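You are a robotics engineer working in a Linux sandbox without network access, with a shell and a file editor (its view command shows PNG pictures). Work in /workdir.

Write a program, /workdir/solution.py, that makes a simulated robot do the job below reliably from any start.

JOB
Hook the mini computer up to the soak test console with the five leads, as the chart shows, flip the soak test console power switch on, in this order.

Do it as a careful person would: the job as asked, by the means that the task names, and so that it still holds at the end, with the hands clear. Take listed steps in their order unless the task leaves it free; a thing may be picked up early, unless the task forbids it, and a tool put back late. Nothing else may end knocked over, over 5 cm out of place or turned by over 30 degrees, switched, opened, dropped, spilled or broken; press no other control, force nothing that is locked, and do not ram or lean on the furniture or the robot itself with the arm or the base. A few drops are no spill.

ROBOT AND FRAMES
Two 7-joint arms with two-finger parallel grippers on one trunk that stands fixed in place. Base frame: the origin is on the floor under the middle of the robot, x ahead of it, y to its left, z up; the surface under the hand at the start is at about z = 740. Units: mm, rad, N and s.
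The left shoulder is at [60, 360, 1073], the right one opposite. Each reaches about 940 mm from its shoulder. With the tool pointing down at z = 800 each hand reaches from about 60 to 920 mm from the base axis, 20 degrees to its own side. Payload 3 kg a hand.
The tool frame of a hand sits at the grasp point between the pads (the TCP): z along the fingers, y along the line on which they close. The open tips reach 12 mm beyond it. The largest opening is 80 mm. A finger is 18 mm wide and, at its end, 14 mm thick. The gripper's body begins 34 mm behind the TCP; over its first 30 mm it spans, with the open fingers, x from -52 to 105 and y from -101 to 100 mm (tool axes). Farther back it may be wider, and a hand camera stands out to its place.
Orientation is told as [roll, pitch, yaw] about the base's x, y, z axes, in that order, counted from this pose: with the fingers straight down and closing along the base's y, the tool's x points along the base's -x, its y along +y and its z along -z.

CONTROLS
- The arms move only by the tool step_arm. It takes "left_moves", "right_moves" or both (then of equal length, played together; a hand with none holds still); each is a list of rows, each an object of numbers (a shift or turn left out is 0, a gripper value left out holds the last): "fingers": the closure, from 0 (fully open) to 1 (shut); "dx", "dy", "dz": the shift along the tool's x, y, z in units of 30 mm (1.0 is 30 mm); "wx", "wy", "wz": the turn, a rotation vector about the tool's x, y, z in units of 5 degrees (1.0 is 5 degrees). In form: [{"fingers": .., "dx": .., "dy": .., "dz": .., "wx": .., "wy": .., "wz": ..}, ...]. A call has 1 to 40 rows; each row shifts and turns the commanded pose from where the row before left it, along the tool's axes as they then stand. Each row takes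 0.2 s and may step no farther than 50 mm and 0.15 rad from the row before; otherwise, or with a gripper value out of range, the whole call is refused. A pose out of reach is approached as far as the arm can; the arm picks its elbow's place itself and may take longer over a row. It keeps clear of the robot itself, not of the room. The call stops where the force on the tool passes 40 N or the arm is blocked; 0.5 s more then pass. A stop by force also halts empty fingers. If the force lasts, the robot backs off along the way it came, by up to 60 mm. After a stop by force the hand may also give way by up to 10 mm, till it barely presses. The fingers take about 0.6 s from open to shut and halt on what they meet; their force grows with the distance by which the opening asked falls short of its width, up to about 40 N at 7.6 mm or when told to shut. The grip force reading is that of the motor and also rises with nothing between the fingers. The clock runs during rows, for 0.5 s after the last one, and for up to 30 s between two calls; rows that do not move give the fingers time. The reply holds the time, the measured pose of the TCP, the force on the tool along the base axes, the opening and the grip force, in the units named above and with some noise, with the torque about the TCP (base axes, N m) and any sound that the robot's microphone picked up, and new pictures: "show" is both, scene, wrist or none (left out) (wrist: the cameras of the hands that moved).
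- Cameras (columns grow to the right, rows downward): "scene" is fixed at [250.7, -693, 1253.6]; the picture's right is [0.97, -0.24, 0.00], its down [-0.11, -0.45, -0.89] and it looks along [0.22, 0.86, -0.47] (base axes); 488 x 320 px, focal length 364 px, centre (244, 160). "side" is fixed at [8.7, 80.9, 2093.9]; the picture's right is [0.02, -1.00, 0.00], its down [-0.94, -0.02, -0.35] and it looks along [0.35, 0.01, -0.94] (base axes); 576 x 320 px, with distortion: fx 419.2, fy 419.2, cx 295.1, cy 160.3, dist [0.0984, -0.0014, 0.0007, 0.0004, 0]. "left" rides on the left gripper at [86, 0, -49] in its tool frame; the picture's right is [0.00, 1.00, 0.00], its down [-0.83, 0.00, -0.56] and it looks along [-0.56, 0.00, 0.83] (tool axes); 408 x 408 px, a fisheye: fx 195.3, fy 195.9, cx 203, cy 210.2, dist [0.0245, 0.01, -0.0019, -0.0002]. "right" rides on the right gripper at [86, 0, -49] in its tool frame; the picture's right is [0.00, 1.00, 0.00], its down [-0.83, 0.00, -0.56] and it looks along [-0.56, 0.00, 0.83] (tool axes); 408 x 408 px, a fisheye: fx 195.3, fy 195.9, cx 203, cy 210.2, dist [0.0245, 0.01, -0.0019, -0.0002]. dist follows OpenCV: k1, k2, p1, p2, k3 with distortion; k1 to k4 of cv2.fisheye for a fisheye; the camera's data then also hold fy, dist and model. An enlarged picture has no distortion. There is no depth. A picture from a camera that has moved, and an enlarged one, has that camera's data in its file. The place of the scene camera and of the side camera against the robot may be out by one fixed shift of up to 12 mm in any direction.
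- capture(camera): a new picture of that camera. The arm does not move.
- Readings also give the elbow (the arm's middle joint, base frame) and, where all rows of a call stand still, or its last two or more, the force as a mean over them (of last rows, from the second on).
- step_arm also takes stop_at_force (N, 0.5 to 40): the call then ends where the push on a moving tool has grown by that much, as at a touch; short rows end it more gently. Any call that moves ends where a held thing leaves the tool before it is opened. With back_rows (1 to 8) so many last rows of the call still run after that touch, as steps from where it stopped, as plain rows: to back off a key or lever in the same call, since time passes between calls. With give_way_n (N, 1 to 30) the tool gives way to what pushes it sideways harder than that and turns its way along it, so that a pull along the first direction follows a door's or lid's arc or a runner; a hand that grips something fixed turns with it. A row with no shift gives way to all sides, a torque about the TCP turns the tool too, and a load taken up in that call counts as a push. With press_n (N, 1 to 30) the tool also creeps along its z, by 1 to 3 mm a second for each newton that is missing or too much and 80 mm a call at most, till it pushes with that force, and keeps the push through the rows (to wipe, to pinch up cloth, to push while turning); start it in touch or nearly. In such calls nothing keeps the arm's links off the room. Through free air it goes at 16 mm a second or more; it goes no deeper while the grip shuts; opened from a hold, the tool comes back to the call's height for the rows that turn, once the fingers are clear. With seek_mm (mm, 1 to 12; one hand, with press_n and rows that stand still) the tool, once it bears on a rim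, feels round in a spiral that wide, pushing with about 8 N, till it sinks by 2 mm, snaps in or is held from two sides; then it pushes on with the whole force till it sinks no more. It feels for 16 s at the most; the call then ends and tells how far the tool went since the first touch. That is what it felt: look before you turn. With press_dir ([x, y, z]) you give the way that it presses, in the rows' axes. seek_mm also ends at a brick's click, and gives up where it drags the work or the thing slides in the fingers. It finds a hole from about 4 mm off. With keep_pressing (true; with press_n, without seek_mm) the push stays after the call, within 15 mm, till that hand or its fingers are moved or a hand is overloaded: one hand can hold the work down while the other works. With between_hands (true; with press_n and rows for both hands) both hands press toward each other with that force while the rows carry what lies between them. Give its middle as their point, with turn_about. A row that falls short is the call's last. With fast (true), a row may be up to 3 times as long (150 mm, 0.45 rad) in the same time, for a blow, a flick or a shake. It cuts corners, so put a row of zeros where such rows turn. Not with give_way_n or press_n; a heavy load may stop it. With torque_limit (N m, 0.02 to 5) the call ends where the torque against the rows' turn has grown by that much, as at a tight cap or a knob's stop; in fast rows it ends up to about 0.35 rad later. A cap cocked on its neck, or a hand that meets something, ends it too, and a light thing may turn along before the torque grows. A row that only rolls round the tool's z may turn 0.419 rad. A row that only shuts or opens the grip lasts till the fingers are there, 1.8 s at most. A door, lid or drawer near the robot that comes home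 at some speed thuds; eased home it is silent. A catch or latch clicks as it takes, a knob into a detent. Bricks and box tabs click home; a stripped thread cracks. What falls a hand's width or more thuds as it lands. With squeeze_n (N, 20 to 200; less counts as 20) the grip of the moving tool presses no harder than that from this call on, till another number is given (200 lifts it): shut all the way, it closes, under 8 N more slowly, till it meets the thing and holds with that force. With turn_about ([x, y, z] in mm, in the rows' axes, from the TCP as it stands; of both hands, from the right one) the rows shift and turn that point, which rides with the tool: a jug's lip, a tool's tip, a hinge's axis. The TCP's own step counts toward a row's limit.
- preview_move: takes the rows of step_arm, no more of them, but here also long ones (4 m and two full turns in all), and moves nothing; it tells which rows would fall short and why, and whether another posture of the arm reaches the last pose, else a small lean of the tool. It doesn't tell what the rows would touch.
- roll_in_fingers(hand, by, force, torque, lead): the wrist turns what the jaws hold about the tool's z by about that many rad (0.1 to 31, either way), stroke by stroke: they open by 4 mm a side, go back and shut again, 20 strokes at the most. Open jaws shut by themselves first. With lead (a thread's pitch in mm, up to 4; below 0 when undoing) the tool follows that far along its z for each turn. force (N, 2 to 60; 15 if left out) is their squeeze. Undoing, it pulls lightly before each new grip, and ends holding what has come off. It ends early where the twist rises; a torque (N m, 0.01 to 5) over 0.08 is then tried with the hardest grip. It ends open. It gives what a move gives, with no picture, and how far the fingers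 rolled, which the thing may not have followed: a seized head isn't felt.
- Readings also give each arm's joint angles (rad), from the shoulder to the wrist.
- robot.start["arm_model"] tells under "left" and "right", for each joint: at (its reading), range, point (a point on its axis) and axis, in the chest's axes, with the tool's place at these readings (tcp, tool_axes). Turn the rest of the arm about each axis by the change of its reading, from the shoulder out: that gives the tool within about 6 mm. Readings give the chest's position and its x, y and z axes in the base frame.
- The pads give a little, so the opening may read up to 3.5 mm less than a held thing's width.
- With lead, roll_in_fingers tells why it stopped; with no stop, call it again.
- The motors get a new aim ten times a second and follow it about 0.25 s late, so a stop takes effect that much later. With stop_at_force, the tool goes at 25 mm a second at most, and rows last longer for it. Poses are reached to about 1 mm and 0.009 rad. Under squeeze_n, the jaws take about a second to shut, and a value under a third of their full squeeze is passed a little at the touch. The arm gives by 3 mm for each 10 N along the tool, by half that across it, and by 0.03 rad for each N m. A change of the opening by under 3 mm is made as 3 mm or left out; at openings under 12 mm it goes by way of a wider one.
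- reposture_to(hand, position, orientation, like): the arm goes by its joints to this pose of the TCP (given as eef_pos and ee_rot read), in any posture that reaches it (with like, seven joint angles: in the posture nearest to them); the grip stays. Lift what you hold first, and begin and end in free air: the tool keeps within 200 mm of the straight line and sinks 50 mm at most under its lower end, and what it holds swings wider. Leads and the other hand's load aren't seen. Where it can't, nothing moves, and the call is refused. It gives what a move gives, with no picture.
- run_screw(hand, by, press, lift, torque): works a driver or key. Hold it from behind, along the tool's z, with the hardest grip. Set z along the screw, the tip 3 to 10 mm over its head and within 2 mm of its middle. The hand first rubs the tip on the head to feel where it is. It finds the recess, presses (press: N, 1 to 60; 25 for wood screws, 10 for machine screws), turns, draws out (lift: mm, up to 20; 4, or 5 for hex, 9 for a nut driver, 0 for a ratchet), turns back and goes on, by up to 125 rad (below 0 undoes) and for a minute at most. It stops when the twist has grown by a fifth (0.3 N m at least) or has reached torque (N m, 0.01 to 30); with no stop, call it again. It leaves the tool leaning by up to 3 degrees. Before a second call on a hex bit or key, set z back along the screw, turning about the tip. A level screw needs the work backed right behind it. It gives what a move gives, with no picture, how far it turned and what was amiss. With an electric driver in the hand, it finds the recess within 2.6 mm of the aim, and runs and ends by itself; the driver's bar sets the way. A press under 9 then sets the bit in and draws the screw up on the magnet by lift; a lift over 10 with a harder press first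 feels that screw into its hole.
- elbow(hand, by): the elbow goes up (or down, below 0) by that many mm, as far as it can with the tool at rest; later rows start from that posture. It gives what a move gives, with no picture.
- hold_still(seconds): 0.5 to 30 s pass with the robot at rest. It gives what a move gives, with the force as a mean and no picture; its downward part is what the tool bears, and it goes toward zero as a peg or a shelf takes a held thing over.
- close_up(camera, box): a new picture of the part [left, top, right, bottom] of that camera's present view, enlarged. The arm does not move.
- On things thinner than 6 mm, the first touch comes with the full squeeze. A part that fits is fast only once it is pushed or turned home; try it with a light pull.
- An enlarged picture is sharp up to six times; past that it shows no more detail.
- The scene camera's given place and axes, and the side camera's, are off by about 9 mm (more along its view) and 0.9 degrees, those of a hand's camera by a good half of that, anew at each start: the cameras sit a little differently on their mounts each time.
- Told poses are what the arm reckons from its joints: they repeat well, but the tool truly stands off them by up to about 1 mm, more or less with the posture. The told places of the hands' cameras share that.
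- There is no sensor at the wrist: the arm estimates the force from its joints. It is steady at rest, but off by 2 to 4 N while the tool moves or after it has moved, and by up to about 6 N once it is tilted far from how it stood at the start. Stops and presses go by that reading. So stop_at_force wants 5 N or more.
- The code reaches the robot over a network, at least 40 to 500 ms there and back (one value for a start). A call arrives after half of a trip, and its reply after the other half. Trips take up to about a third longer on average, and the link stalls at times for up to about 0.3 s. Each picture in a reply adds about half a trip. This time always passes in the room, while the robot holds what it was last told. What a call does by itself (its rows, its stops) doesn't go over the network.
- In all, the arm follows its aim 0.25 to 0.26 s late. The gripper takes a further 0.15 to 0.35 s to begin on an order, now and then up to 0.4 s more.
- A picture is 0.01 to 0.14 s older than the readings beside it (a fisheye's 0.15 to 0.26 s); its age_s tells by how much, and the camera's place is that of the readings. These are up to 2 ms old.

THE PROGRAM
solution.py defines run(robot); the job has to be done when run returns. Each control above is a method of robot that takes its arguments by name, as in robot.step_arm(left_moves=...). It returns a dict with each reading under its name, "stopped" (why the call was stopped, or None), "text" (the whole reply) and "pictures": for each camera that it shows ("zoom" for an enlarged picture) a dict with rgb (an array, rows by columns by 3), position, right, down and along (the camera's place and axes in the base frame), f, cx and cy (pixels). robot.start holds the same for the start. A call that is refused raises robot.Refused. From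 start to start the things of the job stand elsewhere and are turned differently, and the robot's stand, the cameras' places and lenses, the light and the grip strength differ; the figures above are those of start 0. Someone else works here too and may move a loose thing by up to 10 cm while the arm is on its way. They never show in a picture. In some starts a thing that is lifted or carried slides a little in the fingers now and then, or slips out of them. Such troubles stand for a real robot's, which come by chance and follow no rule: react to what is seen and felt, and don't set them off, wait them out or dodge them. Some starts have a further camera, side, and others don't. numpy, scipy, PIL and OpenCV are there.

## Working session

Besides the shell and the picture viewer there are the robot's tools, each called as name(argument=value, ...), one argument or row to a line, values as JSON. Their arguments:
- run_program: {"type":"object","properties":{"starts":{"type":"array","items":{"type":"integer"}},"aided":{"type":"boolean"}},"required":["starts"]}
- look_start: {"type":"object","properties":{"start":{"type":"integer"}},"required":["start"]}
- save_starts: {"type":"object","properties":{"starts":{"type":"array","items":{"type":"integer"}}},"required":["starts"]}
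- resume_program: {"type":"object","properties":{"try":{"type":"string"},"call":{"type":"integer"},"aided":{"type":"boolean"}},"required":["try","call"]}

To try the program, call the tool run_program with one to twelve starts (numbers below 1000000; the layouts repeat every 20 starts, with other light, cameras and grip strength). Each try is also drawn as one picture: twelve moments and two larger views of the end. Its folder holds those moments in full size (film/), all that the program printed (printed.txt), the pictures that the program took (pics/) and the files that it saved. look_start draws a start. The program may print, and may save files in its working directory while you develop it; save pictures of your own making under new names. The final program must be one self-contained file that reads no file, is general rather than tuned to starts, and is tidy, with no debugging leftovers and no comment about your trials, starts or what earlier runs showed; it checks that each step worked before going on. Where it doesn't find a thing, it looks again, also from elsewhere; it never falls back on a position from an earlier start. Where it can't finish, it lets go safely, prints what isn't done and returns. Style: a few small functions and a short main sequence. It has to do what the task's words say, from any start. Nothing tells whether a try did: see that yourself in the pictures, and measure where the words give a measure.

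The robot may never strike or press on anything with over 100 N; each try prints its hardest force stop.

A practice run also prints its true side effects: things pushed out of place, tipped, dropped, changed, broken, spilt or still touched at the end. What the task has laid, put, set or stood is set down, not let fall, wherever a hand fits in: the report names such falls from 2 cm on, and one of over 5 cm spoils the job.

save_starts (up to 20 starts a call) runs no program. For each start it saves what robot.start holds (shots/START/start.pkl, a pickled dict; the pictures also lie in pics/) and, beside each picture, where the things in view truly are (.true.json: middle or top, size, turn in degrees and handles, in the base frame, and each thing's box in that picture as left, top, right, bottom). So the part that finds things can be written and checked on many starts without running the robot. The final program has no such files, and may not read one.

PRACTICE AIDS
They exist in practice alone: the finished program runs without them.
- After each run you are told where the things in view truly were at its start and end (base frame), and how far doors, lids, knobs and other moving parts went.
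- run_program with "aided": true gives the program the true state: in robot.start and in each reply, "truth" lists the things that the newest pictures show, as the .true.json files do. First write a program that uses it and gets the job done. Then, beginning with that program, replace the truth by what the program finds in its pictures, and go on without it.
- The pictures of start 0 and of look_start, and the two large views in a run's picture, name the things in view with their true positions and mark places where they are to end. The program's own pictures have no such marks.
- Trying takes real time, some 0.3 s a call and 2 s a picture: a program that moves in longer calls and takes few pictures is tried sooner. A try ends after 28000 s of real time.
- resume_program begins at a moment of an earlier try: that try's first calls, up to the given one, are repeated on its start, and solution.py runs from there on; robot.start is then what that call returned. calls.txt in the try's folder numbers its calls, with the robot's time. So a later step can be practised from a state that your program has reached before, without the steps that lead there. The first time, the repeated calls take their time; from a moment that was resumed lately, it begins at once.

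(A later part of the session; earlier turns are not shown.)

run_program(
  starts=[140,143,146,148,149,151,154,156,141,144,153,147],
  aided=true,
)

```text
start 140: the program ran to its end; ended at 1675 s after 1033 calls; force stops 0; side effects: none; picture: runs/047_start140/film.png
truly, at the start (base frame, mm): red power lead middle [367.0, 7.0, 742.0]; red power plug middle [347.0, 243.0, 746.0], turned 5.0 degrees; red power plug middle [387.0, -230.0, 746.0], turned -175.0 degrees; black video lead middle [413.0, 137.0, 742.0]; black video plug middle [408.0, 376.0, 745.0], turned 1.0 degrees; black video plug middle [417.0, -101.0, 745.0], turned -180.0 degrees; blue usb lead middle [278.0, 126.0, 742.0]; blue usb plug middle [291.0, 363.0, 745.0], turned -3.0 degrees; blue usb plug middle [264.0, -111.0, 745.0], turned 177.0 degrees; yellow network lead middle [447.0, 46.0, 742.0]; yellow network plug middle [463.0, 284.0, 746.0], turned -4.0 degrees; yellow network plug middle [430.0, -192.0, 746.0], turned 174.0 degrees; green sound lead middle [319.0, 161.0, 742.0]; green sound plug middle [328.0, 400.0, 745.0], turned -2.0 degrees; green sound plug middle [310.0, -78.0, 745.0], turned 178.0 degrees; soak test console power switch middle [522.0, -110.0, 839.0], turned to -0.0 degrees (shut 0.0, open 26.0)
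truly, at the end (base frame, mm): red power lead middle [384.0, 207.0, 764.0]; red power plug middle [484.0, 363.0, 782.0], turned -90.0 degrees; red power plug middle [484.0, 55.0, 782.0], turned -90.0 degrees; black video lead middle [370.0, 206.0, 756.0]; black video plug middle [482.0, 330.0, 781.0], turned -90.0 degrees; black video plug middle [482.0, 90.0, 781.0], turned -90.0 degrees; blue usb lead middle [383.0, 99.0, 763.0]; blue usb plug middle [483.0, 259.0, 782.0], turned -89.0 degrees; blue usb plug middle [483.0, -48.0, 782.0], turned -91.0 degrees; yellow network lead middle [373.0, 106.0, 756.0]; yellow network plug middle [486.0, 226.0, 782.0], turned -89.0 degrees; yellow network plug middle [486.0, -13.0, 782.0], turned -90.0 degrees; green sound lead middle [380.0, 50.0, 761.0]; green sound plug middle [487.0, 168.0, 782.0], turned -90.0 degrees; green sound plug middle [487.0, -82.0, 782.0], turned -90.0 degrees; soak test console power switch middle [535.0, -114.0, 839.0], turned to 26.0 degrees (shut 0.0, open 26.0)
truly, parts that move: soak test console power switch turns from 0 (shut) to 26 (open) degrees: -0 at the start, -0 to 26 on the way, 26 at the end

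start 143: the program ran to its end; ended at 1560 s after 1012 calls; force stops 7, the hardest at 46 N; side effects: none; picture: runs/047_start143/film.png
truly, at the start (base frame, mm): red power lead middle [509.0, 110.0, 742.0]; red power plug middle [460.0, 341.0, 746.0], turned 19.0 degrees; red power plug middle [527.0, -126.0, 746.0], turned -172.0 degrees; black video lead middle [539.0, 222.0, 742.0]; black video plug middle [534.0, 460.0, 745.0], turned 1.0 degrees; black video plug middle [543.0, -17.0, 745.0], turned 180.0 degrees; blue usb lead middle [376.0, 153.0, 742.0]; blue usb plug middle [380.0, 390.0, 745.0], turned -1.0 degrees; blue usb plug middle [371.0, -85.0, 745.0], turned 179.0 degrees; yellow network lead middle [475.0, 144.0, 744.0]; yellow network plug middle [521.0, 374.0, 747.0], turned 0.0 degrees; yellow network plug middle [431.0, -84.0, 746.0], turned -176.0 degrees; green sound lead middle [440.0, 178.0, 743.0]; green sound plug middle [424.0, 415.0, 745.0], turned 7.0 degrees; green sound plug middle [474.0, -57.0, 745.0], turned -164.0 degrees; soak test console power switch middle [606.0, -8.0, 839.0], turned to -0.0 degrees (shut 0.0, open 26.0)
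truly, at the end (base frame, mm): red power lead middle [495.0, 326.0, 763.0]; red power plug middle [584.0, 498.0, 782.0], turned -89.0 degrees; red power plug middle [583.0, 159.0, 782.0], turned -91.0 degrees; black video lead middle [475.0, 329.0, 756.0]; black video plug middle [582.0, 464.0, 781.0], turned -90.0 degrees; black video plug middle [582.0, 195.0, 781.0], turned -90.0 degrees; blue usb lead middle [492.0, 224.0, 765.0]; blue usb plug middle [583.0, 394.0, 782.0], turned -89.0 degrees; blue usb plug middle [582.0, 56.0, 781.0], turned -92.0 degrees; yellow network lead middle [478.0, 230.0, 757.0]; yellow network plug middle [586.0, 360.0, 782.0], turned -88.0 degrees; yellow network plug middle [585.0, 91.0, 782.0], turned -91.0 degrees; green sound lead middle [481.0, 155.0, 759.0]; green sound plug middle [587.0, 302.0, 782.0], turned -90.0 degrees; green sound plug middle [586.0, 22.0, 782.0], turned -90.0 degrees; soak test console power switch middle [633.0, -10.0, 839.0], turned to 26.0 degrees (shut 0.0, open 26.0)
truly, parts that move: soak test console power switch turns from 0 (shut) to 26 (open) degrees: -0 at the start, -0 to 26 on the way, 26 at the end

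start 146: the program ran to its end; ended at 1283 s after 811 calls; force stops 4, the hardest at 42 N; side effects: none; picture: runs/047_start146/film.png
truly, at the start (base frame, mm): red power lead middle [464.0, -48.0, 742.0]; red power plug middle [443.0, 185.0, 746.0], turned -5.0 degrees; red power plug middle [508.0, -279.0, 746.0], turned -173.0 degrees; black video lead middle [544.0, 85.0, 742.0]; black video plug middle [553.0, 323.0, 745.0], turned -2.0 degrees; black video plug middle [534.0, -154.0, 745.0], turned 178.0 degrees; blue usb lead middle [358.0, -7.0, 742.0]; blue usb plug middle [353.0, 230.0, 745.0], turned 1.0 degrees; blue usb plug middle [363.0, -245.0, 745.0], turned -179.0 degrees; yellow network lead middle [443.0, -17.0, 743.0]; yellow network plug middle [497.0, 213.0, 746.0], turned -9.0 degrees; yellow network plug middle [428.0, -249.0, 746.0], turned -168.0 degrees; green sound lead middle [406.0, -15.0, 742.0]; green sound plug middle [416.0, 223.0, 745.0], turned -2.0 degrees; green sound plug middle [396.0, -254.0, 745.0], turned 178.0 degrees; soak test console power switch middle [600.0, -183.0, 839.0], turned to -0.0 degrees (shut 0.0, open 26.0)
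truly, at the end (base frame, mm): red power lead middle [486.0, 139.0, 758.0]; red power plug middle [584.0, 291.0, 782.0], turned -89.0 degrees; red power plug middle [584.0, -16.0, 782.0], turned -91.0 degrees; black video lead middle [470.0, 140.0, 758.0]; black video plug middle [582.0, 257.0, 782.0], turned -90.0 degrees; black video plug middle [582.0, 20.0, 782.0], turned -90.0 degrees; blue usb lead middle [484.0, 32.0, 765.0]; blue usb plug middle [583.0, 187.0, 782.0], turned -90.0 degrees; blue usb plug middle [583.0, -119.0, 782.0], turned -91.0 degrees; yellow network lead middle [474.0, 36.0, 758.0]; yellow network plug middle [586.0, 154.0, 782.0], turned -90.0 degrees; yellow network plug middle [586.0, -84.0, 782.0], turned -90.0 degrees; green sound lead middle [475.0, -27.0, 759.0]; green sound plug middle [587.0, 95.0, 782.0], turned -90.0 degrees; green sound plug middle [587.0, -153.0, 782.0], turned -90.0 degrees; soak test console power switch middle [635.0, -185.0, 839.0], turned to 26.0 degrees (shut 0.0, open 26.0)
truly, parts that move: soak test console power switch turns from 0 (shut) to 26 (open) degrees: -0 at the start, -0 to 26 on the way, 26 at the end

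start 148: the program ran to its end; ended at 1467 s after 828 calls; force stops 3, the hardest at 45 N; side effects: none; picture: runs/047_start148/film.png
truly, at the start (base frame, mm): red power lead middle [354.0, 169.0, 743.0]; red power plug middle [351.0, 406.0, 746.0], turned 3.0 degrees; red power plug middle [374.0, -67.0, 746.0], turned -171.0 degrees; black video lead middle [446.0, 128.0, 742.0]; black video plug middle [447.0, 366.0, 745.0], turned 0.0 degrees; black video plug middle [446.0, -111.0, 745.0], turned 180.0 degrees; blue usb lead middle [269.0, 163.0, 742.0]; blue usb plug middle [263.0, 400.0, 745.0], turned 1.0 degrees; blue usb plug middle [274.0, -74.0, 745.0], turned -179.0 degrees; yellow network lead middle [372.0, 31.0, 742.0]; yellow network plug middle [409.0, 264.0, 746.0], turned -9.0 degrees; yellow network plug middle [333.0, -203.0, 746.0], turned 168.0 degrees; green sound lead middle [319.0, 137.0, 742.0]; green sound plug middle [321.0, 376.0, 745.0], turned -1.0 degrees; green sound plug middle [317.0, -102.0, 745.0], turned 179.0 degrees; soak test console power switch middle [521.0, -113.0, 839.0], turned to -0.0 degrees (shut 0.0, open 26.0)
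truly, at the end (base frame, mm): red power lead middle [386.0, 209.0, 759.0]; red power plug middle [484.0, 370.0, 782.0], turned -89.0 degrees; red power plug middle [484.0, 54.0, 782.0], turned -91.0 degrees; black video lead middle [374.0, 214.0, 757.0]; black video plug middle [482.0, 337.0, 781.0], turned -90.0 degrees; black video plug middle [482.0, 89.0, 781.0], turned -90.0 degrees; blue usb lead middle [387.0, 104.0, 765.0]; blue usb plug middle [483.0, 266.0, 782.0], turned -90.0 degrees; blue usb plug middle [483.0, -50.0, 782.0], turned -90.0 degrees; yellow network lead middle [380.0, 83.0, 758.0]; yellow network plug middle [486.0, 233.0, 782.0], turned -89.0 degrees; yellow network plug middle [486.0, -15.0, 782.0], turned -89.0 degrees; green sound lead middle [376.0, 51.0, 760.0]; green sound plug middle [487.0, 174.0, 782.0], turned -90.0 degrees; green sound plug middle [486.0, -83.0, 782.0], turned -90.0 degrees; soak test console power switch middle [535.0, -115.0, 839.0], turned to 26.0 degrees (shut 0.0, open 26.0)
truly, parts that move: soak test console power switch turns from 0 (shut) to 26 (open) degrees: -0 at the start, -0 to 26 on the way, 26 at the end

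start 149: the program ran to its end; ended at 15 s after 14 calls; force stops 4, the hardest at 57 N; side effects: none; picture: runs/047_start149/film.png
truly, at the start (base frame, mm): red power lead middle [363.0, 46.0, 742.0]; red power plug middle [362.0, 283.0, 746.0], turned 0.0 degrees; red power plug middle [364.0, -192.0, 746.0], turned -180.0 degrees; black video lead middle [538.0, 137.0, 742.0]; black video plug middle [538.0, 375.0, 745.0], turned 0.0 degrees; black video plug middle [538.0, -101.0, 745.0], turned -180.0 degrees; blue usb lead middle [478.0, 188.0, 742.0]; blue usb plug middle [486.0, 426.0, 745.0], turned -2.0 degrees; blue usb plug middle [470.0, -49.0, 745.0], turned 178.0 degrees; yellow network lead middle [492.0, -2.0, 742.0]; yellow network plug middle [484.0, 236.0, 746.0], turned 2.0 degrees; yellow network plug middle [500.0, -241.0, 746.0], turned -178.0 degrees; green sound lead middle [419.0, 37.0, 742.0]; green sound plug middle [440.0, 275.0, 745.0], turned -5.0 degrees; green sound plug middle [398.0, -201.0, 745.0], turned 175.0 degrees; soak test console power switch middle [602.0, -126.0, 839.0], turned to -0.0 degrees (shut 0.0, open 26.0)
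truly, at the end (base frame, mm): red power lead middle [363.0, 46.0, 742.0]; red power plug middle [362.0, 283.0, 746.0], turned 0.0 degrees; red power plug middle [364.0, -192.0, 746.0], turned -180.0 degrees; black video lead middle [538.0, 137.0, 742.0]; black video plug middle [538.0, 375.0, 745.0], turned 0.0 degrees; black video plug middle [538.0, -101.0, 745.0], turned -180.0 degrees; blue usb lead middle [478.0, 188.0, 742.0]; blue usb plug middle [486.0, 426.0, 745.0], turned -2.0 degrees; blue usb plug middle [470.0, -49.0, 745.0], turned 178.0 degrees; yellow network lead middle [492.0, -2.0, 742.0]; yellow network plug middle [484.0, 236.0, 746.0], turned 2.0 degrees; yellow network plug middle [500.0, -241.0, 746.0], turned -178.0 degrees; green sound lead middle [419.0, 37.0, 742.0]; green sound plug middle [440.0, 275.0, 745.0], turned -5.0 degrees; green sound plug middle [398.0, -201.0, 745.0], turned 175.0 degrees; soak test console power switch middle [602.0, -126.0, 839.0], turned to -0.0 degrees (shut 0.0, open 26.0)
truly, parts that move: soak test console power switch turns from 0 (shut) to 26 (open) degrees: -0 at the start, -0 to -0 on the way, -0 at the end
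Stopped, as the left arm was stopped: stopped (left hand): the force on the tool passed its limit at 51 N (the readings are from after the stop); the commanded pose is now the measured one. Not done: the green lead is not in the computer, the yellow lead is not in the computer, the blue lead is not in the computer, the black lead is not in the computer, the red lead is not in the computer, the black lead is not in the console, the red lead is not in the console, the yellow lead is not in the console, the blue lead is not in the console, the green lead is not in the console, the console is not switched on

start 151: the program ran to its end; ended at 1376 s after 861 calls; force stops 3, the hardest at 44 N; side effects: none; picture: runs/047_start151/film.png
truly, at the start (base frame, mm): red power lead middle [482.0, 238.0, 744.0]; red power plug middle [502.0, 475.0, 746.0], turned -3.0 degrees; red power plug middle [463.0, 2.0, 746.0], turned 177.0 degrees; black video lead middle [533.0, 187.0, 742.0]; black video plug middle [539.0, 425.0, 745.0], turned -1.0 degrees; black video plug middle [528.0, -51.0, 745.0], turned 179.0 degrees; blue usb lead middle [415.0, 191.0, 742.0]; blue usb plug middle [385.0, 423.0, 745.0], turned -1.0 degrees; blue usb plug middle [411.0, -38.0, 745.0], turned 163.0 degrees; yellow network lead middle [503.0, 118.0, 743.0]; yellow network plug middle [507.0, 353.0, 748.0], turned 2.0 degrees; yellow network plug middle [503.0, -119.0, 746.0], turned -180.0 degrees; green sound lead middle [371.0, 90.0, 742.0]; green sound plug middle [355.0, 328.0, 745.0], turned 4.0 degrees; green sound plug middle [392.0, -146.0, 745.0], turned -171.0 degrees; soak test console power switch middle [606.0, -68.0, 839.0], turned to -0.0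 degrees (shut 0.0, open 26.0)
truly, at the end (base frame, mm): red power lead middle [499.0, 267.0, 758.0]; red power plug middle [584.0, 441.0, 782.0], turned -89.0 degrees; red power plug middle [584.0, 99.0, 782.0], turned -90.0 degrees; black video lead middle [476.0, 269.0, 758.0]; black video plug middle [582.0, 407.0, 781.0], turned -89.0 degrees; black video plug middle [582.0, 134.0, 781.0], turned -91.0 degrees; blue usb lead middle [495.0, 164.0, 765.0]; blue usb plug middle [583.0, 337.0, 782.0], turned -89.0 degrees; blue usb plug middle [583.0, -4.0, 782.0], turned -91.0 degrees; yellow network lead middle [481.0, 167.0, 757.0]; yellow network plug middle [586.0, 304.0, 782.0], turned -90.0 degrees; yellow network plug middle [586.0, 30.0, 782.0], turned -90.0 degrees; green sound lead middle [482.0, 102.0, 760.0]; green sound plug middle [587.0, 245.0, 782.0], turned -90.0 degrees; green sound plug middle [587.0, -39.0, 782.0], turned -90.0 degrees; soak test console power switch middle [635.0, -71.0, 839.0], turned to 26.0 degrees (shut 0.0, open 26.0)
truly, parts that move: soak test console power switch turns from 0 (shut) to 26 (open) degrees: -0 at the start, -0 to 26 on the way, 26 at the end

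start 154: the program ran to its end; ended at 1412 s after 788 calls; force stops 1, the hardest at 40 N; side effects: wj blue lead a on the floor; wj green lead a on the floor; wj green lead b on the floor; wj blue lead b is still touched; picture: runs/047_start154/film.png
truly, at the start (base frame, mm): red power lead middle [468.0, 234.0, 742.0]; red power plug middle [469.0, 472.0, 746.0], turned 0.0 degrees; red power plug middle [467.0, -4.0, 746.0], turned 180.0 degrees; black video lead middle [529.0, 214.0, 742.0]; black video plug middle [516.0, 452.0, 745.0], turned 3.0 degrees; black video plug middle [541.0, -24.0, 745.0], turned -177.0 degrees; blue usb lead middle [385.0, 75.0, 742.0]; blue usb plug middle [381.0, 313.0, 745.0], turned 1.0 degrees; blue usb plug middle [389.0, -162.0, 745.0], turned -179.0 degrees; yellow network lead middle [446.0, 77.0, 742.0]; yellow network plug middle [443.0, 315.0, 746.0], turned 1.0 degrees; yellow network plug middle [449.0, -162.0, 746.0], turned -179.0 degrees; green sound lead middle [414.0, 253.0, 743.0]; green sound plug middle [438.0, 490.0, 745.0], turned -6.0 degrees; green sound plug middle [387.0, 16.0, 746.0], turned 172.0 degrees; soak test console power switch middle [627.0, -67.0, 839.0], turned to -0.0 degrees (shut 0.0, open 26.0)
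truly, at the end (base frame, mm): red power lead middle [468.0, 234.0, 742.0]; red power plug middle [469.0, 472.0, 746.0], turned 0.0 degrees; red power plug middle [467.0, -4.0, 746.0], turned 180.0 degrees; black video lead middle [523.0, 274.0, 742.0]; black video plug middle [507.0, 512.0, 745.0], turned 4.0 degrees; black video plug middle [541.0, 35.0, 745.0], turned -177.0 degrees; blue usb lead middle [283.0, -101.0, 41.0]; blue usb plug middle [384.0, -288.0, 5.0], turned 11.0 degrees; blue usb plug middle [118.0, -41.0, 155.0], turned -144.0 degrees; yellow network lead middle [446.0, 77.0, 742.0]; yellow network plug middle [443.0, 315.0, 746.0], turned 1.0 degrees; yellow network plug middle [449.0, -162.0, 746.0], turned -179.0 degrees; green sound lead middle [378.0, 449.0, 3.0]; green sound plug middle [222.0, 396.0, 6.0], turned -34.0 degrees; green sound plug middle [377.0, 323.0, 6.0], turned -55.0 degrees; soak test console power switch middle [633.0, -68.0, 839.0], turned to -0.0 degrees (shut 0.0, open 26.0)
truly, parts that move: soak test console power switch turns from 0 (shut) to 26 (open) degrees: -0 at the start, -0 to -0 on the way, -0 at the end
Stopped, as no way is found to plug the green lead into the computer. Not done: the green lead is not in the computer, the yellow lead is not in the computer, the blue lead is not in the computer, the black lead is not in the computer, the red lead is not in the computer, the black lead is not in the console, the red lead is not in the console, the yellow lead is not in the console, the blue lead is not in the console, the green lead is not in the console, the console is not switched on

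start 156: the program ran to its end; ended at 1383 s after 922 calls; force stops 3, the hardest at 44 N; side effects: none; picture: runs/047_start156/film.png
truly, at the start (base frame, mm): red power lead middle [370.0, 28.0, 743.0]; red power plug middle [359.0, 265.0, 746.0], turned 9.0 degrees; red power plug middle [374.0, -210.0, 746.0], turned -179.0 degrees; black video lead middle [455.0, 37.0, 742.0]; black video plug middle [459.0, 275.0, 745.0], turned -1.0 degrees; black video plug middle [450.0, -201.0, 745.0], turned 179.0 degrees; blue usb lead middle [292.0, 32.0, 742.0]; blue usb plug middle [269.0, 269.0, 745.0], turned 6.0 degrees; blue usb plug middle [315.0, -204.0, 745.0], turned -174.0 degrees; yellow network lead middle [404.0, -51.0, 742.0]; yellow network plug middle [405.0, 187.0, 746.0], turned 0.0 degrees; yellow network plug middle [403.0, -290.0, 746.0], turned 180.0 degrees; green sound lead middle [348.0, 105.0, 742.0]; green sound plug middle [369.0, 343.0, 745.0], turned -3.0 degrees; green sound plug middle [327.0, -133.0, 745.0], turned 175.0 degrees; soak test console power switch middle [519.0, -155.0, 839.0], turned to -0.0 degrees (shut 0.0, open 26.0)
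truly, at the end (base frame, mm): red power lead middle [386.0, 171.0, 767.0]; red power plug middle [484.0, 323.0, 782.0], turned 90.0 degrees; red power plug middle [484.0, 14.0, 782.0], turned 90.0 degrees; black video lead middle [370.0, 164.0, 757.0]; black video plug middle [482.0, 290.0, 782.0], turned -90.0 degrees; black video plug middle [482.0, 50.0, 782.0], turned -90.0 degrees; blue usb lead middle [385.0, 64.0, 765.0]; blue usb plug middle [483.0, 220.0, 782.0], turned -90.0 degrees; blue usb plug middle [483.0, -89.0, 782.0], turned -90.0 degrees; yellow network lead middle [373.0, 56.0, 759.0]; yellow network plug middle [486.0, 187.0, 782.0], turned -90.0 degrees; yellow network plug middle [486.0, -54.0, 782.0], turned -90.0 degrees; green sound lead middle [376.0, 1.0, 759.0]; green sound plug middle [487.0, 128.0, 782.0], turned -90.0 degrees; green sound plug middle [487.0, -123.0, 782.0], turned -90.0 degrees; soak test console power switch middle [535.0, -155.0, 839.0], turned to 26.0 degrees (shut 0.0, open 26.0)
truly, parts that move: soak test console power switch turns from 0 (shut) to 26 (open) degrees: -0 at the start, -0 to 26 on the way, 26 at the end

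start 141: the program ran to its end; ended at 2042 s after 1508 calls; force stops 4, the hardest at 44 N; side effects: none; picture: runs/047_start141/film.png
truly, at the start (base frame, mm): red power lead middle [384.0, 24.0, 742.0]; red power plug middle [430.0, 257.0, 746.0], turned -11.0 degrees; red power plug middle [338.0, -210.0, 746.0], turned 169.0 degrees; black video lead middle [477.0, 165.0, 742.0]; black video plug middle [488.0, 403.0, 745.0], turned -2.0 degrees; black video plug middle [467.0, -74.0, 745.0], turned 178.0 degrees; blue usb lead middle [329.0, 202.0, 742.0]; blue usb plug middle [345.0, 439.0, 745.0], turned -4.0 degrees; blue usb plug middle [314.0, -35.0, 745.0], turned 176.0 degrees; yellow network lead middle [442.0, 87.0, 742.0]; yellow network plug middle [438.0, 325.0, 746.0], turned 1.0 degrees; yellow network plug middle [447.0, -152.0, 746.0], turned -179.0 degrees; green sound lead middle [373.0, 170.0, 742.0]; green sound plug middle [386.0, 409.0, 745.0], turned -3.0 degrees; green sound plug middle [354.0, -68.0, 745.0], turned 173.0 degrees; soak test console power switch middle [566.0, -127.0, 839.0], turned to -0.0 degrees (shut 0.0, open 26.0)
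truly, at the end (base frame, mm): red power lead middle [368.0, 121.0, 757.0]; red power plug middle [463.0, 281.0, 782.0], turned -67.0 degrees; red power plug middle [480.0, 4.0, 781.0], turned -80.0 degrees; black video lead middle [365.0, 132.0, 756.0]; black video plug middle [475.0, 249.0, 781.0], turned -67.0 degrees; black video plug middle [473.0, 39.0, 781.0], turned -80.0 degrees; blue usb lead middle [406.0, 3.0, 772.0]; blue usb plug middle [502.0, 183.0, 784.0], turned -63.0 degrees; blue usb plug middle [494.0, -97.0, 780.0], turned -84.0 degrees; yellow network lead middle [392.0, 33.0, 759.0]; yellow network plug middle [518.0, 156.0, 782.0], turned -68.0 degrees; yellow network plug middle [494.0, -63.0, 781.0], turned -80.0 degrees; green sound lead middle [366.0, 78.0, 756.0]; green sound plug middle [540.0, 101.0, 782.0], turned -68.0 degrees; green sound plug middle [391.0, -24.0, 746.0], turned -107.0 degrees; soak test console power switch middle [557.0, -154.0, 839.0], turned to -0.0 degrees (shut 0.0, open 26.0)
truly, parts that move: soak test console power switch turns from 0 (shut) to 26 (open) degrees: -0 at the start, -0 to -0 on the way, -0 at the end
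Stopped, as the sockets of the console are not found. Not done: the green lead is not in the console, the console is not switched on

start 144: the program ran to its end; ended at 1478 s after 965 calls; force stops 2, the hardest at 43 N; side effects: none; picture: runs/047_start144/film.png
truly, at the start (base frame, mm): red power lead middle [570.0, 122.0, 742.0]; red power plug middle [566.0, 357.0, 746.0], turned 2.0 degrees; red power plug middle [579.0, -114.0, 746.0], turned -173.0 degrees; black video lead middle [606.0, 219.0, 742.0]; black video plug middle [596.0, 453.0, 745.0], turned -1.0 degrees; black video plug middle [615.0, -16.0, 745.0], turned -179.0 degrees; blue usb lead middle [432.0, 105.0, 742.0]; blue usb plug middle [413.0, 342.0, 745.0], turned 4.0 degrees; blue usb plug middle [450.0, -131.0, 745.0], turned -176.0 degrees; yellow network lead middle [548.0, 184.0, 742.0]; yellow network plug middle [551.0, 423.0, 746.0], turned 0.0 degrees; yellow network plug middle [549.0, -55.0, 746.0], turned 180.0 degrees; green sound lead middle [462.0, 223.0, 742.0]; green sound plug middle [464.0, 462.0, 745.0], turned 0.0 degrees; green sound plug middle [461.0, -15.0, 745.0], turned 180.0 degrees; soak test console power switch middle [662.0, -68.0, 839.0], turned to -0.0 degrees (shut 0.0, open 26.0)
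truly, at the end (base frame, mm): red power lead middle [544.0, 257.0, 759.0]; red power plug middle [634.0, 427.0, 782.0], turned -90.0 degrees; red power plug middle [634.0, 96.0, 782.0], turned -90.0 degrees; black video lead middle [523.0, 261.0, 757.0]; black video plug middle [632.0, 393.0, 781.0], turned -90.0 degrees; black video plug middle [632.0, 132.0, 781.0], turned -91.0 degrees; blue usb lead middle [540.0, 152.0, 766.0]; blue usb plug middle [633.0, 321.0, 781.0], turned -86.0 degrees; blue usb plug middle [633.0, -7.0, 782.0], turned -90.0 degrees; yellow network lead middle [530.0, 167.0, 758.0]; yellow network plug middle [636.0, 290.0, 782.0], turned -90.0 degrees; yellow network plug middle [636.0, 28.0, 782.0], turned -90.0 degrees; green sound lead middle [530.0, 99.0, 759.0]; green sound plug middle [637.0, 231.0, 782.0], turned -90.0 degrees; green sound plug middle [637.0, -41.0, 782.0], turned -90.0 degrees; soak test console power switch middle [685.0, -73.0, 839.0], turned to 26.0 degrees (shut 0.0, open 26.0)
truly, parts that move: soak test console power switch turns from 0 (shut) to 26 (open) degrees: -0 at the start, -0 to 26 on the way, 26 at the end

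start 153: the program ran to its end; ended at 1896 s after 921 calls; force stops 3, the hardest at 45 N; side effects: none; picture: runs/047_start153/film.png
truly, at the start (base frame, mm): red power lead middle [395.0, -48.0, 743.0]; red power plug middle [361.0, 185.0, 746.0], turned 9.0 degrees; red power plug middle [444.0, -279.0, 746.0], turned -166.0 degrees; black video lead middle [412.0, 53.0, 742.0]; black video plug middle [396.0, 289.0, 745.0], turned 4.0 degrees; black video plug middle [468.0, -174.0, 745.0], turned -154.0 degrees; blue usb lead middle [296.0, 43.0, 742.0]; blue usb plug middle [257.0, 269.0, 745.0], turned 5.0 degrees; blue usb plug middle [323.0, -184.0, 745.0], turned 170.0 degrees; yellow network lead middle [390.0, -70.0, 743.0]; yellow network plug middle [389.0, 168.0, 747.0], turned 0.0 degrees; yellow network plug middle [397.0, -310.0, 746.0], turned 180.0 degrees; green sound lead middle [292.0, -51.0, 743.0]; green sound plug middle [311.0, 186.0, 745.0], turned -6.0 degrees; green sound plug middle [272.0, -287.0, 745.0], turned 175.0 degrees; soak test console power switch middle [520.0, -231.0, 839.0], turned to -0.0 degrees (shut 0.0, open 26.0)
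truly, at the end (base frame, mm): red power lead middle [391.0, 100.0, 765.0]; red power plug middle [483.0, 267.0, 781.0], turned -88.0 degrees; red power plug middle [484.0, -63.0, 782.0], turned -91.0 degrees; black video lead middle [374.0, 98.0, 757.0]; black video plug middle [482.0, 233.0, 782.0], turned -90.0 degrees; black video plug middle [482.0, -27.0, 781.0], turned -90.0 degrees; blue usb lead middle [391.0, -5.0, 765.0]; blue usb plug middle [483.0, 162.0, 782.0], turned -89.0 degrees; blue usb plug middle [483.0, -166.0, 782.0], turned -90.0 degrees; yellow network lead middle [377.0, -4.0, 757.0]; yellow network plug middle [486.0, 130.0, 782.0], turned -90.0 degrees; yellow network plug middle [486.0, -131.0, 782.0], turned -90.0 degrees; green sound lead middle [378.0, -64.0, 760.0]; green sound plug middle [487.0, 71.0, 782.0], turned -90.0 degrees; green sound plug middle [486.0, -200.0, 782.0], turned -90.0 degrees; soak test console power switch middle [535.0, -232.0, 839.0], turned to 26.0 degrees (shut 0.0, open 26.0)
truly, parts that move: soak test console power switch turns from 0 (shut) to 26 (open) degrees: -0 at the start, -0 to 26 on the way, 26 at the end

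start 147: the program ran to its end; ended at 1906 s after 1238 calls; force stops 9, the hardest at 43 N; side effects: none; picture: runs/047_start147/film.png
truly, at the start (base frame, mm): red power lead middle [381.0, 174.0, 743.0]; red power plug middle [395.0, 410.0, 746.0], turned -8.0 degrees; red power plug middle [368.0, -62.0, 746.0], turned 178.0 degrees; black video lead middle [430.0, 169.0, 743.0]; black video plug middle [440.0, 405.0, 745.0], turned -3.0 degrees; black video plug middle [416.0, -66.0, 745.0], turned 177.0 degrees; blue usb lead middle [270.0, 135.0, 742.0]; blue usb plug middle [282.0, 372.0, 745.0], turned -3.0 degrees; blue usb plug middle [258.0, -103.0, 745.0], turned 177.0 degrees; yellow network lead middle [449.0, 74.0, 743.0]; yellow network plug middle [463.0, 304.0, 746.0], turned -15.0 degrees; yellow network plug middle [483.0, -158.0, 747.0], turned -172.0 degrees; green sound lead middle [393.0, 267.0, 743.0]; green sound plug middle [425.0, 502.0, 745.0], turned -5.0 degrees; green sound plug middle [387.0, 35.0, 746.0], turned -167.0 degrees; soak test console power switch middle [504.0, -59.0, 839.0], turned to -0.0 degrees (shut 0.0, open 26.0)
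truly, at the end (base frame, mm): red power lead middle [389.0, 249.0, 757.0]; red power plug middle [483.0, 419.0, 782.0], turned -90.0 degrees; red power plug middle [484.0, 107.0, 782.0], turned -91.0 degrees; black video lead middle [376.0, 250.0, 759.0]; black video plug middle [481.0, 386.0, 782.0], turned -91.0 degrees; black video plug middle [482.0, 142.0, 782.0], turned -88.0 degrees; blue usb lead middle [388.0, 157.0, 764.0]; blue usb plug middle [481.0, 316.0, 782.0], turned -91.0 degrees; blue usb plug middle [483.0, 4.0, 782.0], turned -90.0 degrees; yellow network lead middle [387.0, 151.0, 758.0]; yellow network plug middle [483.0, 283.0, 782.0], turned -93.0 degrees; yellow network plug middle [486.0, 39.0, 782.0], turned -89.0 degrees; green sound lead middle [390.0, 133.0, 763.0]; green sound plug middle [483.0, 224.0, 782.0], turned -91.0 degrees; green sound plug middle [487.0, -30.0, 782.0], turned -90.0 degrees; soak test console power switch middle [535.0, -62.0, 839.0], turned to 26.0 degrees (shut 0.0, open 26.0)
truly, parts that move: soak test console power switch turns from 0 (shut) to 26 (open) degrees: -0 at the start, -0 to 26 on the way, 26 at the end
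```

```bash
cd /workdir; sed -E 's/ q \[[^]]*\]//; s/ +/ /g' runs/047_start149/log.txt | cut -c1-170 | head -30; python dev/sm.py 047_start154 6 | cut -c1-330
```

```text
 swing left [255.63 813.77 832. 0. -0.35] 8
 way attempt 0 dist 1.47 slack 0.74 room 55.73
 l repo 2.3 [255.4 814.3 832.1] [-0. 0.35 -0. ] F [ 0. -0.3 -2.3] w 80.0 
 l step 3.5 [255.6 814.2 832. ] [-0. 0.35 -0. ] F [-0.1 -0.3 -2.4] w 35.8 
 l hold 4.6 [255.6 814.2 832. ] [-0. 0.35 -0. ] F [ 0. -0.4 -2.4] w 35.8 
 pic 1 pads
EYE left [ 6.87 9.89 -8.63] 0.029265089
 swing left [258.24 858.69 832. 0. -0.35] 8
 way attempt 0 dist 0.2 slack 0.89 room 55.23
 l repo 5.8 [257.9 850.5 829.5] [ 0.02 0.36 -0. ] F [ -3.4 -27.3 -1.4] w 35.8 
 l step 6.6 [257.7 850.6 829.3] [ 0.02 0.36 -0. ] F [ -3.5 -27.6 -1.4] w 35.8 
 l hold 7.7 [257.7 850.6 829.3] [ 0.02 0.36 -0. ] F [ -3.5 -27.6 -1.4] w 35.8 
 pic 2 pads
EYE left [ 13.67 13.89 -11.19] 0.03275309
 swing left [261.14 908.61 832. 0. -0.35] 8
 way attempt 0 dist 0.31 slack 1.03 room 51.24
 l repo 8.8 [257.7 851. 828.8] [0.03 0.36 0. ] F [-1.7 -3. -0.8] w 35.8 stopped (left hand): the force on the tool passed its limit at 52 N (the readings are from after t
 REFUSED the left arm was stopped: stopped (left hand): the force on the tool passed its limit at 52 N (the readings are from after the stop); the commanded pose is now t
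 way attempt 0 dist 0.34 slack 1.03 room 50.7
 l repo 9.8 [258.6 851.9 827.8] [0.05 0.35 0.01] F [-2.3 -6.4 0.9] w 35.8 stopped (left hand): the force on the tool passed its limit at 53 N (the readings are from after
 REFUSED the left arm was stopped: stopped (left hand): the force on the tool passed its limit at 53 N (the readings are from after the stop); the commanded pose is now t
 way attempt 0 dist 0.37 slack 1.02 room 48.42
 l repo 10.8 [257.9 852.5 826.1] [0.07 0.35 0.01] F [-2.8 -7.4 -0.1] w 35.8 stopped (left hand): the force on the tool passed its limit at 57 N (the readings are from aft
 REFUSED the left arm was stopped: stopped (left hand): the force on the tool passed its limit at 57 N (the readings are from after the stop); the commanded pose is now t
 way attempt 0 dist 0.4 slack 1.04 room 45.91
 l repo 11.8 [258.4 853. 824.8] [0.08 0.36 0.02] F [-2.5 -8.2 -0.1] w 35.8 stopped (left hand): the force on the tool passed its limit at 51 N (the readings are from afte
 REFUSED the left arm was stopped: stopped (left hand): the force on the tool passed its limit at 51 N (the readings are from after the stop); the commanded pose is now t
 l step 13.0 [258.9 850.4 875.2] [0.07 0.36 0.01] F [-1.3 -0.7 -2.7] w 35.8 
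 swing left [ 370. 660. 1105. 0.77 0. ] 1
 way attempt 0 dist 1.69 slack 0.67 room 95.77
047_start154 Mbla Sgre Pgre ! Mgre Sgre ! ! ! ! ! ! ! ! ! ! ! ! ! ! ! ! ! ! ! ! ! ! ! ! ! ! ! ! ! ! ! ! ! ! ! ! ! ! ! ! END 1412.0 
     EYE left [ 5.32 -0.18 7.61] 0.49593776
     6:panel [28.16, 8.57, 0.0, 0.6136766]
     16:hover green [ 7.3 -1.12 0. ] -0.0 0.7 truly [-4.43 -0.48 -0.5 -0.02]
     16:dropped on purpose
     19:['heard: thud, thud']
     21:seen green [-85.4, -141.45, 0.26, 0.73] [-4.79, -0.15]
```

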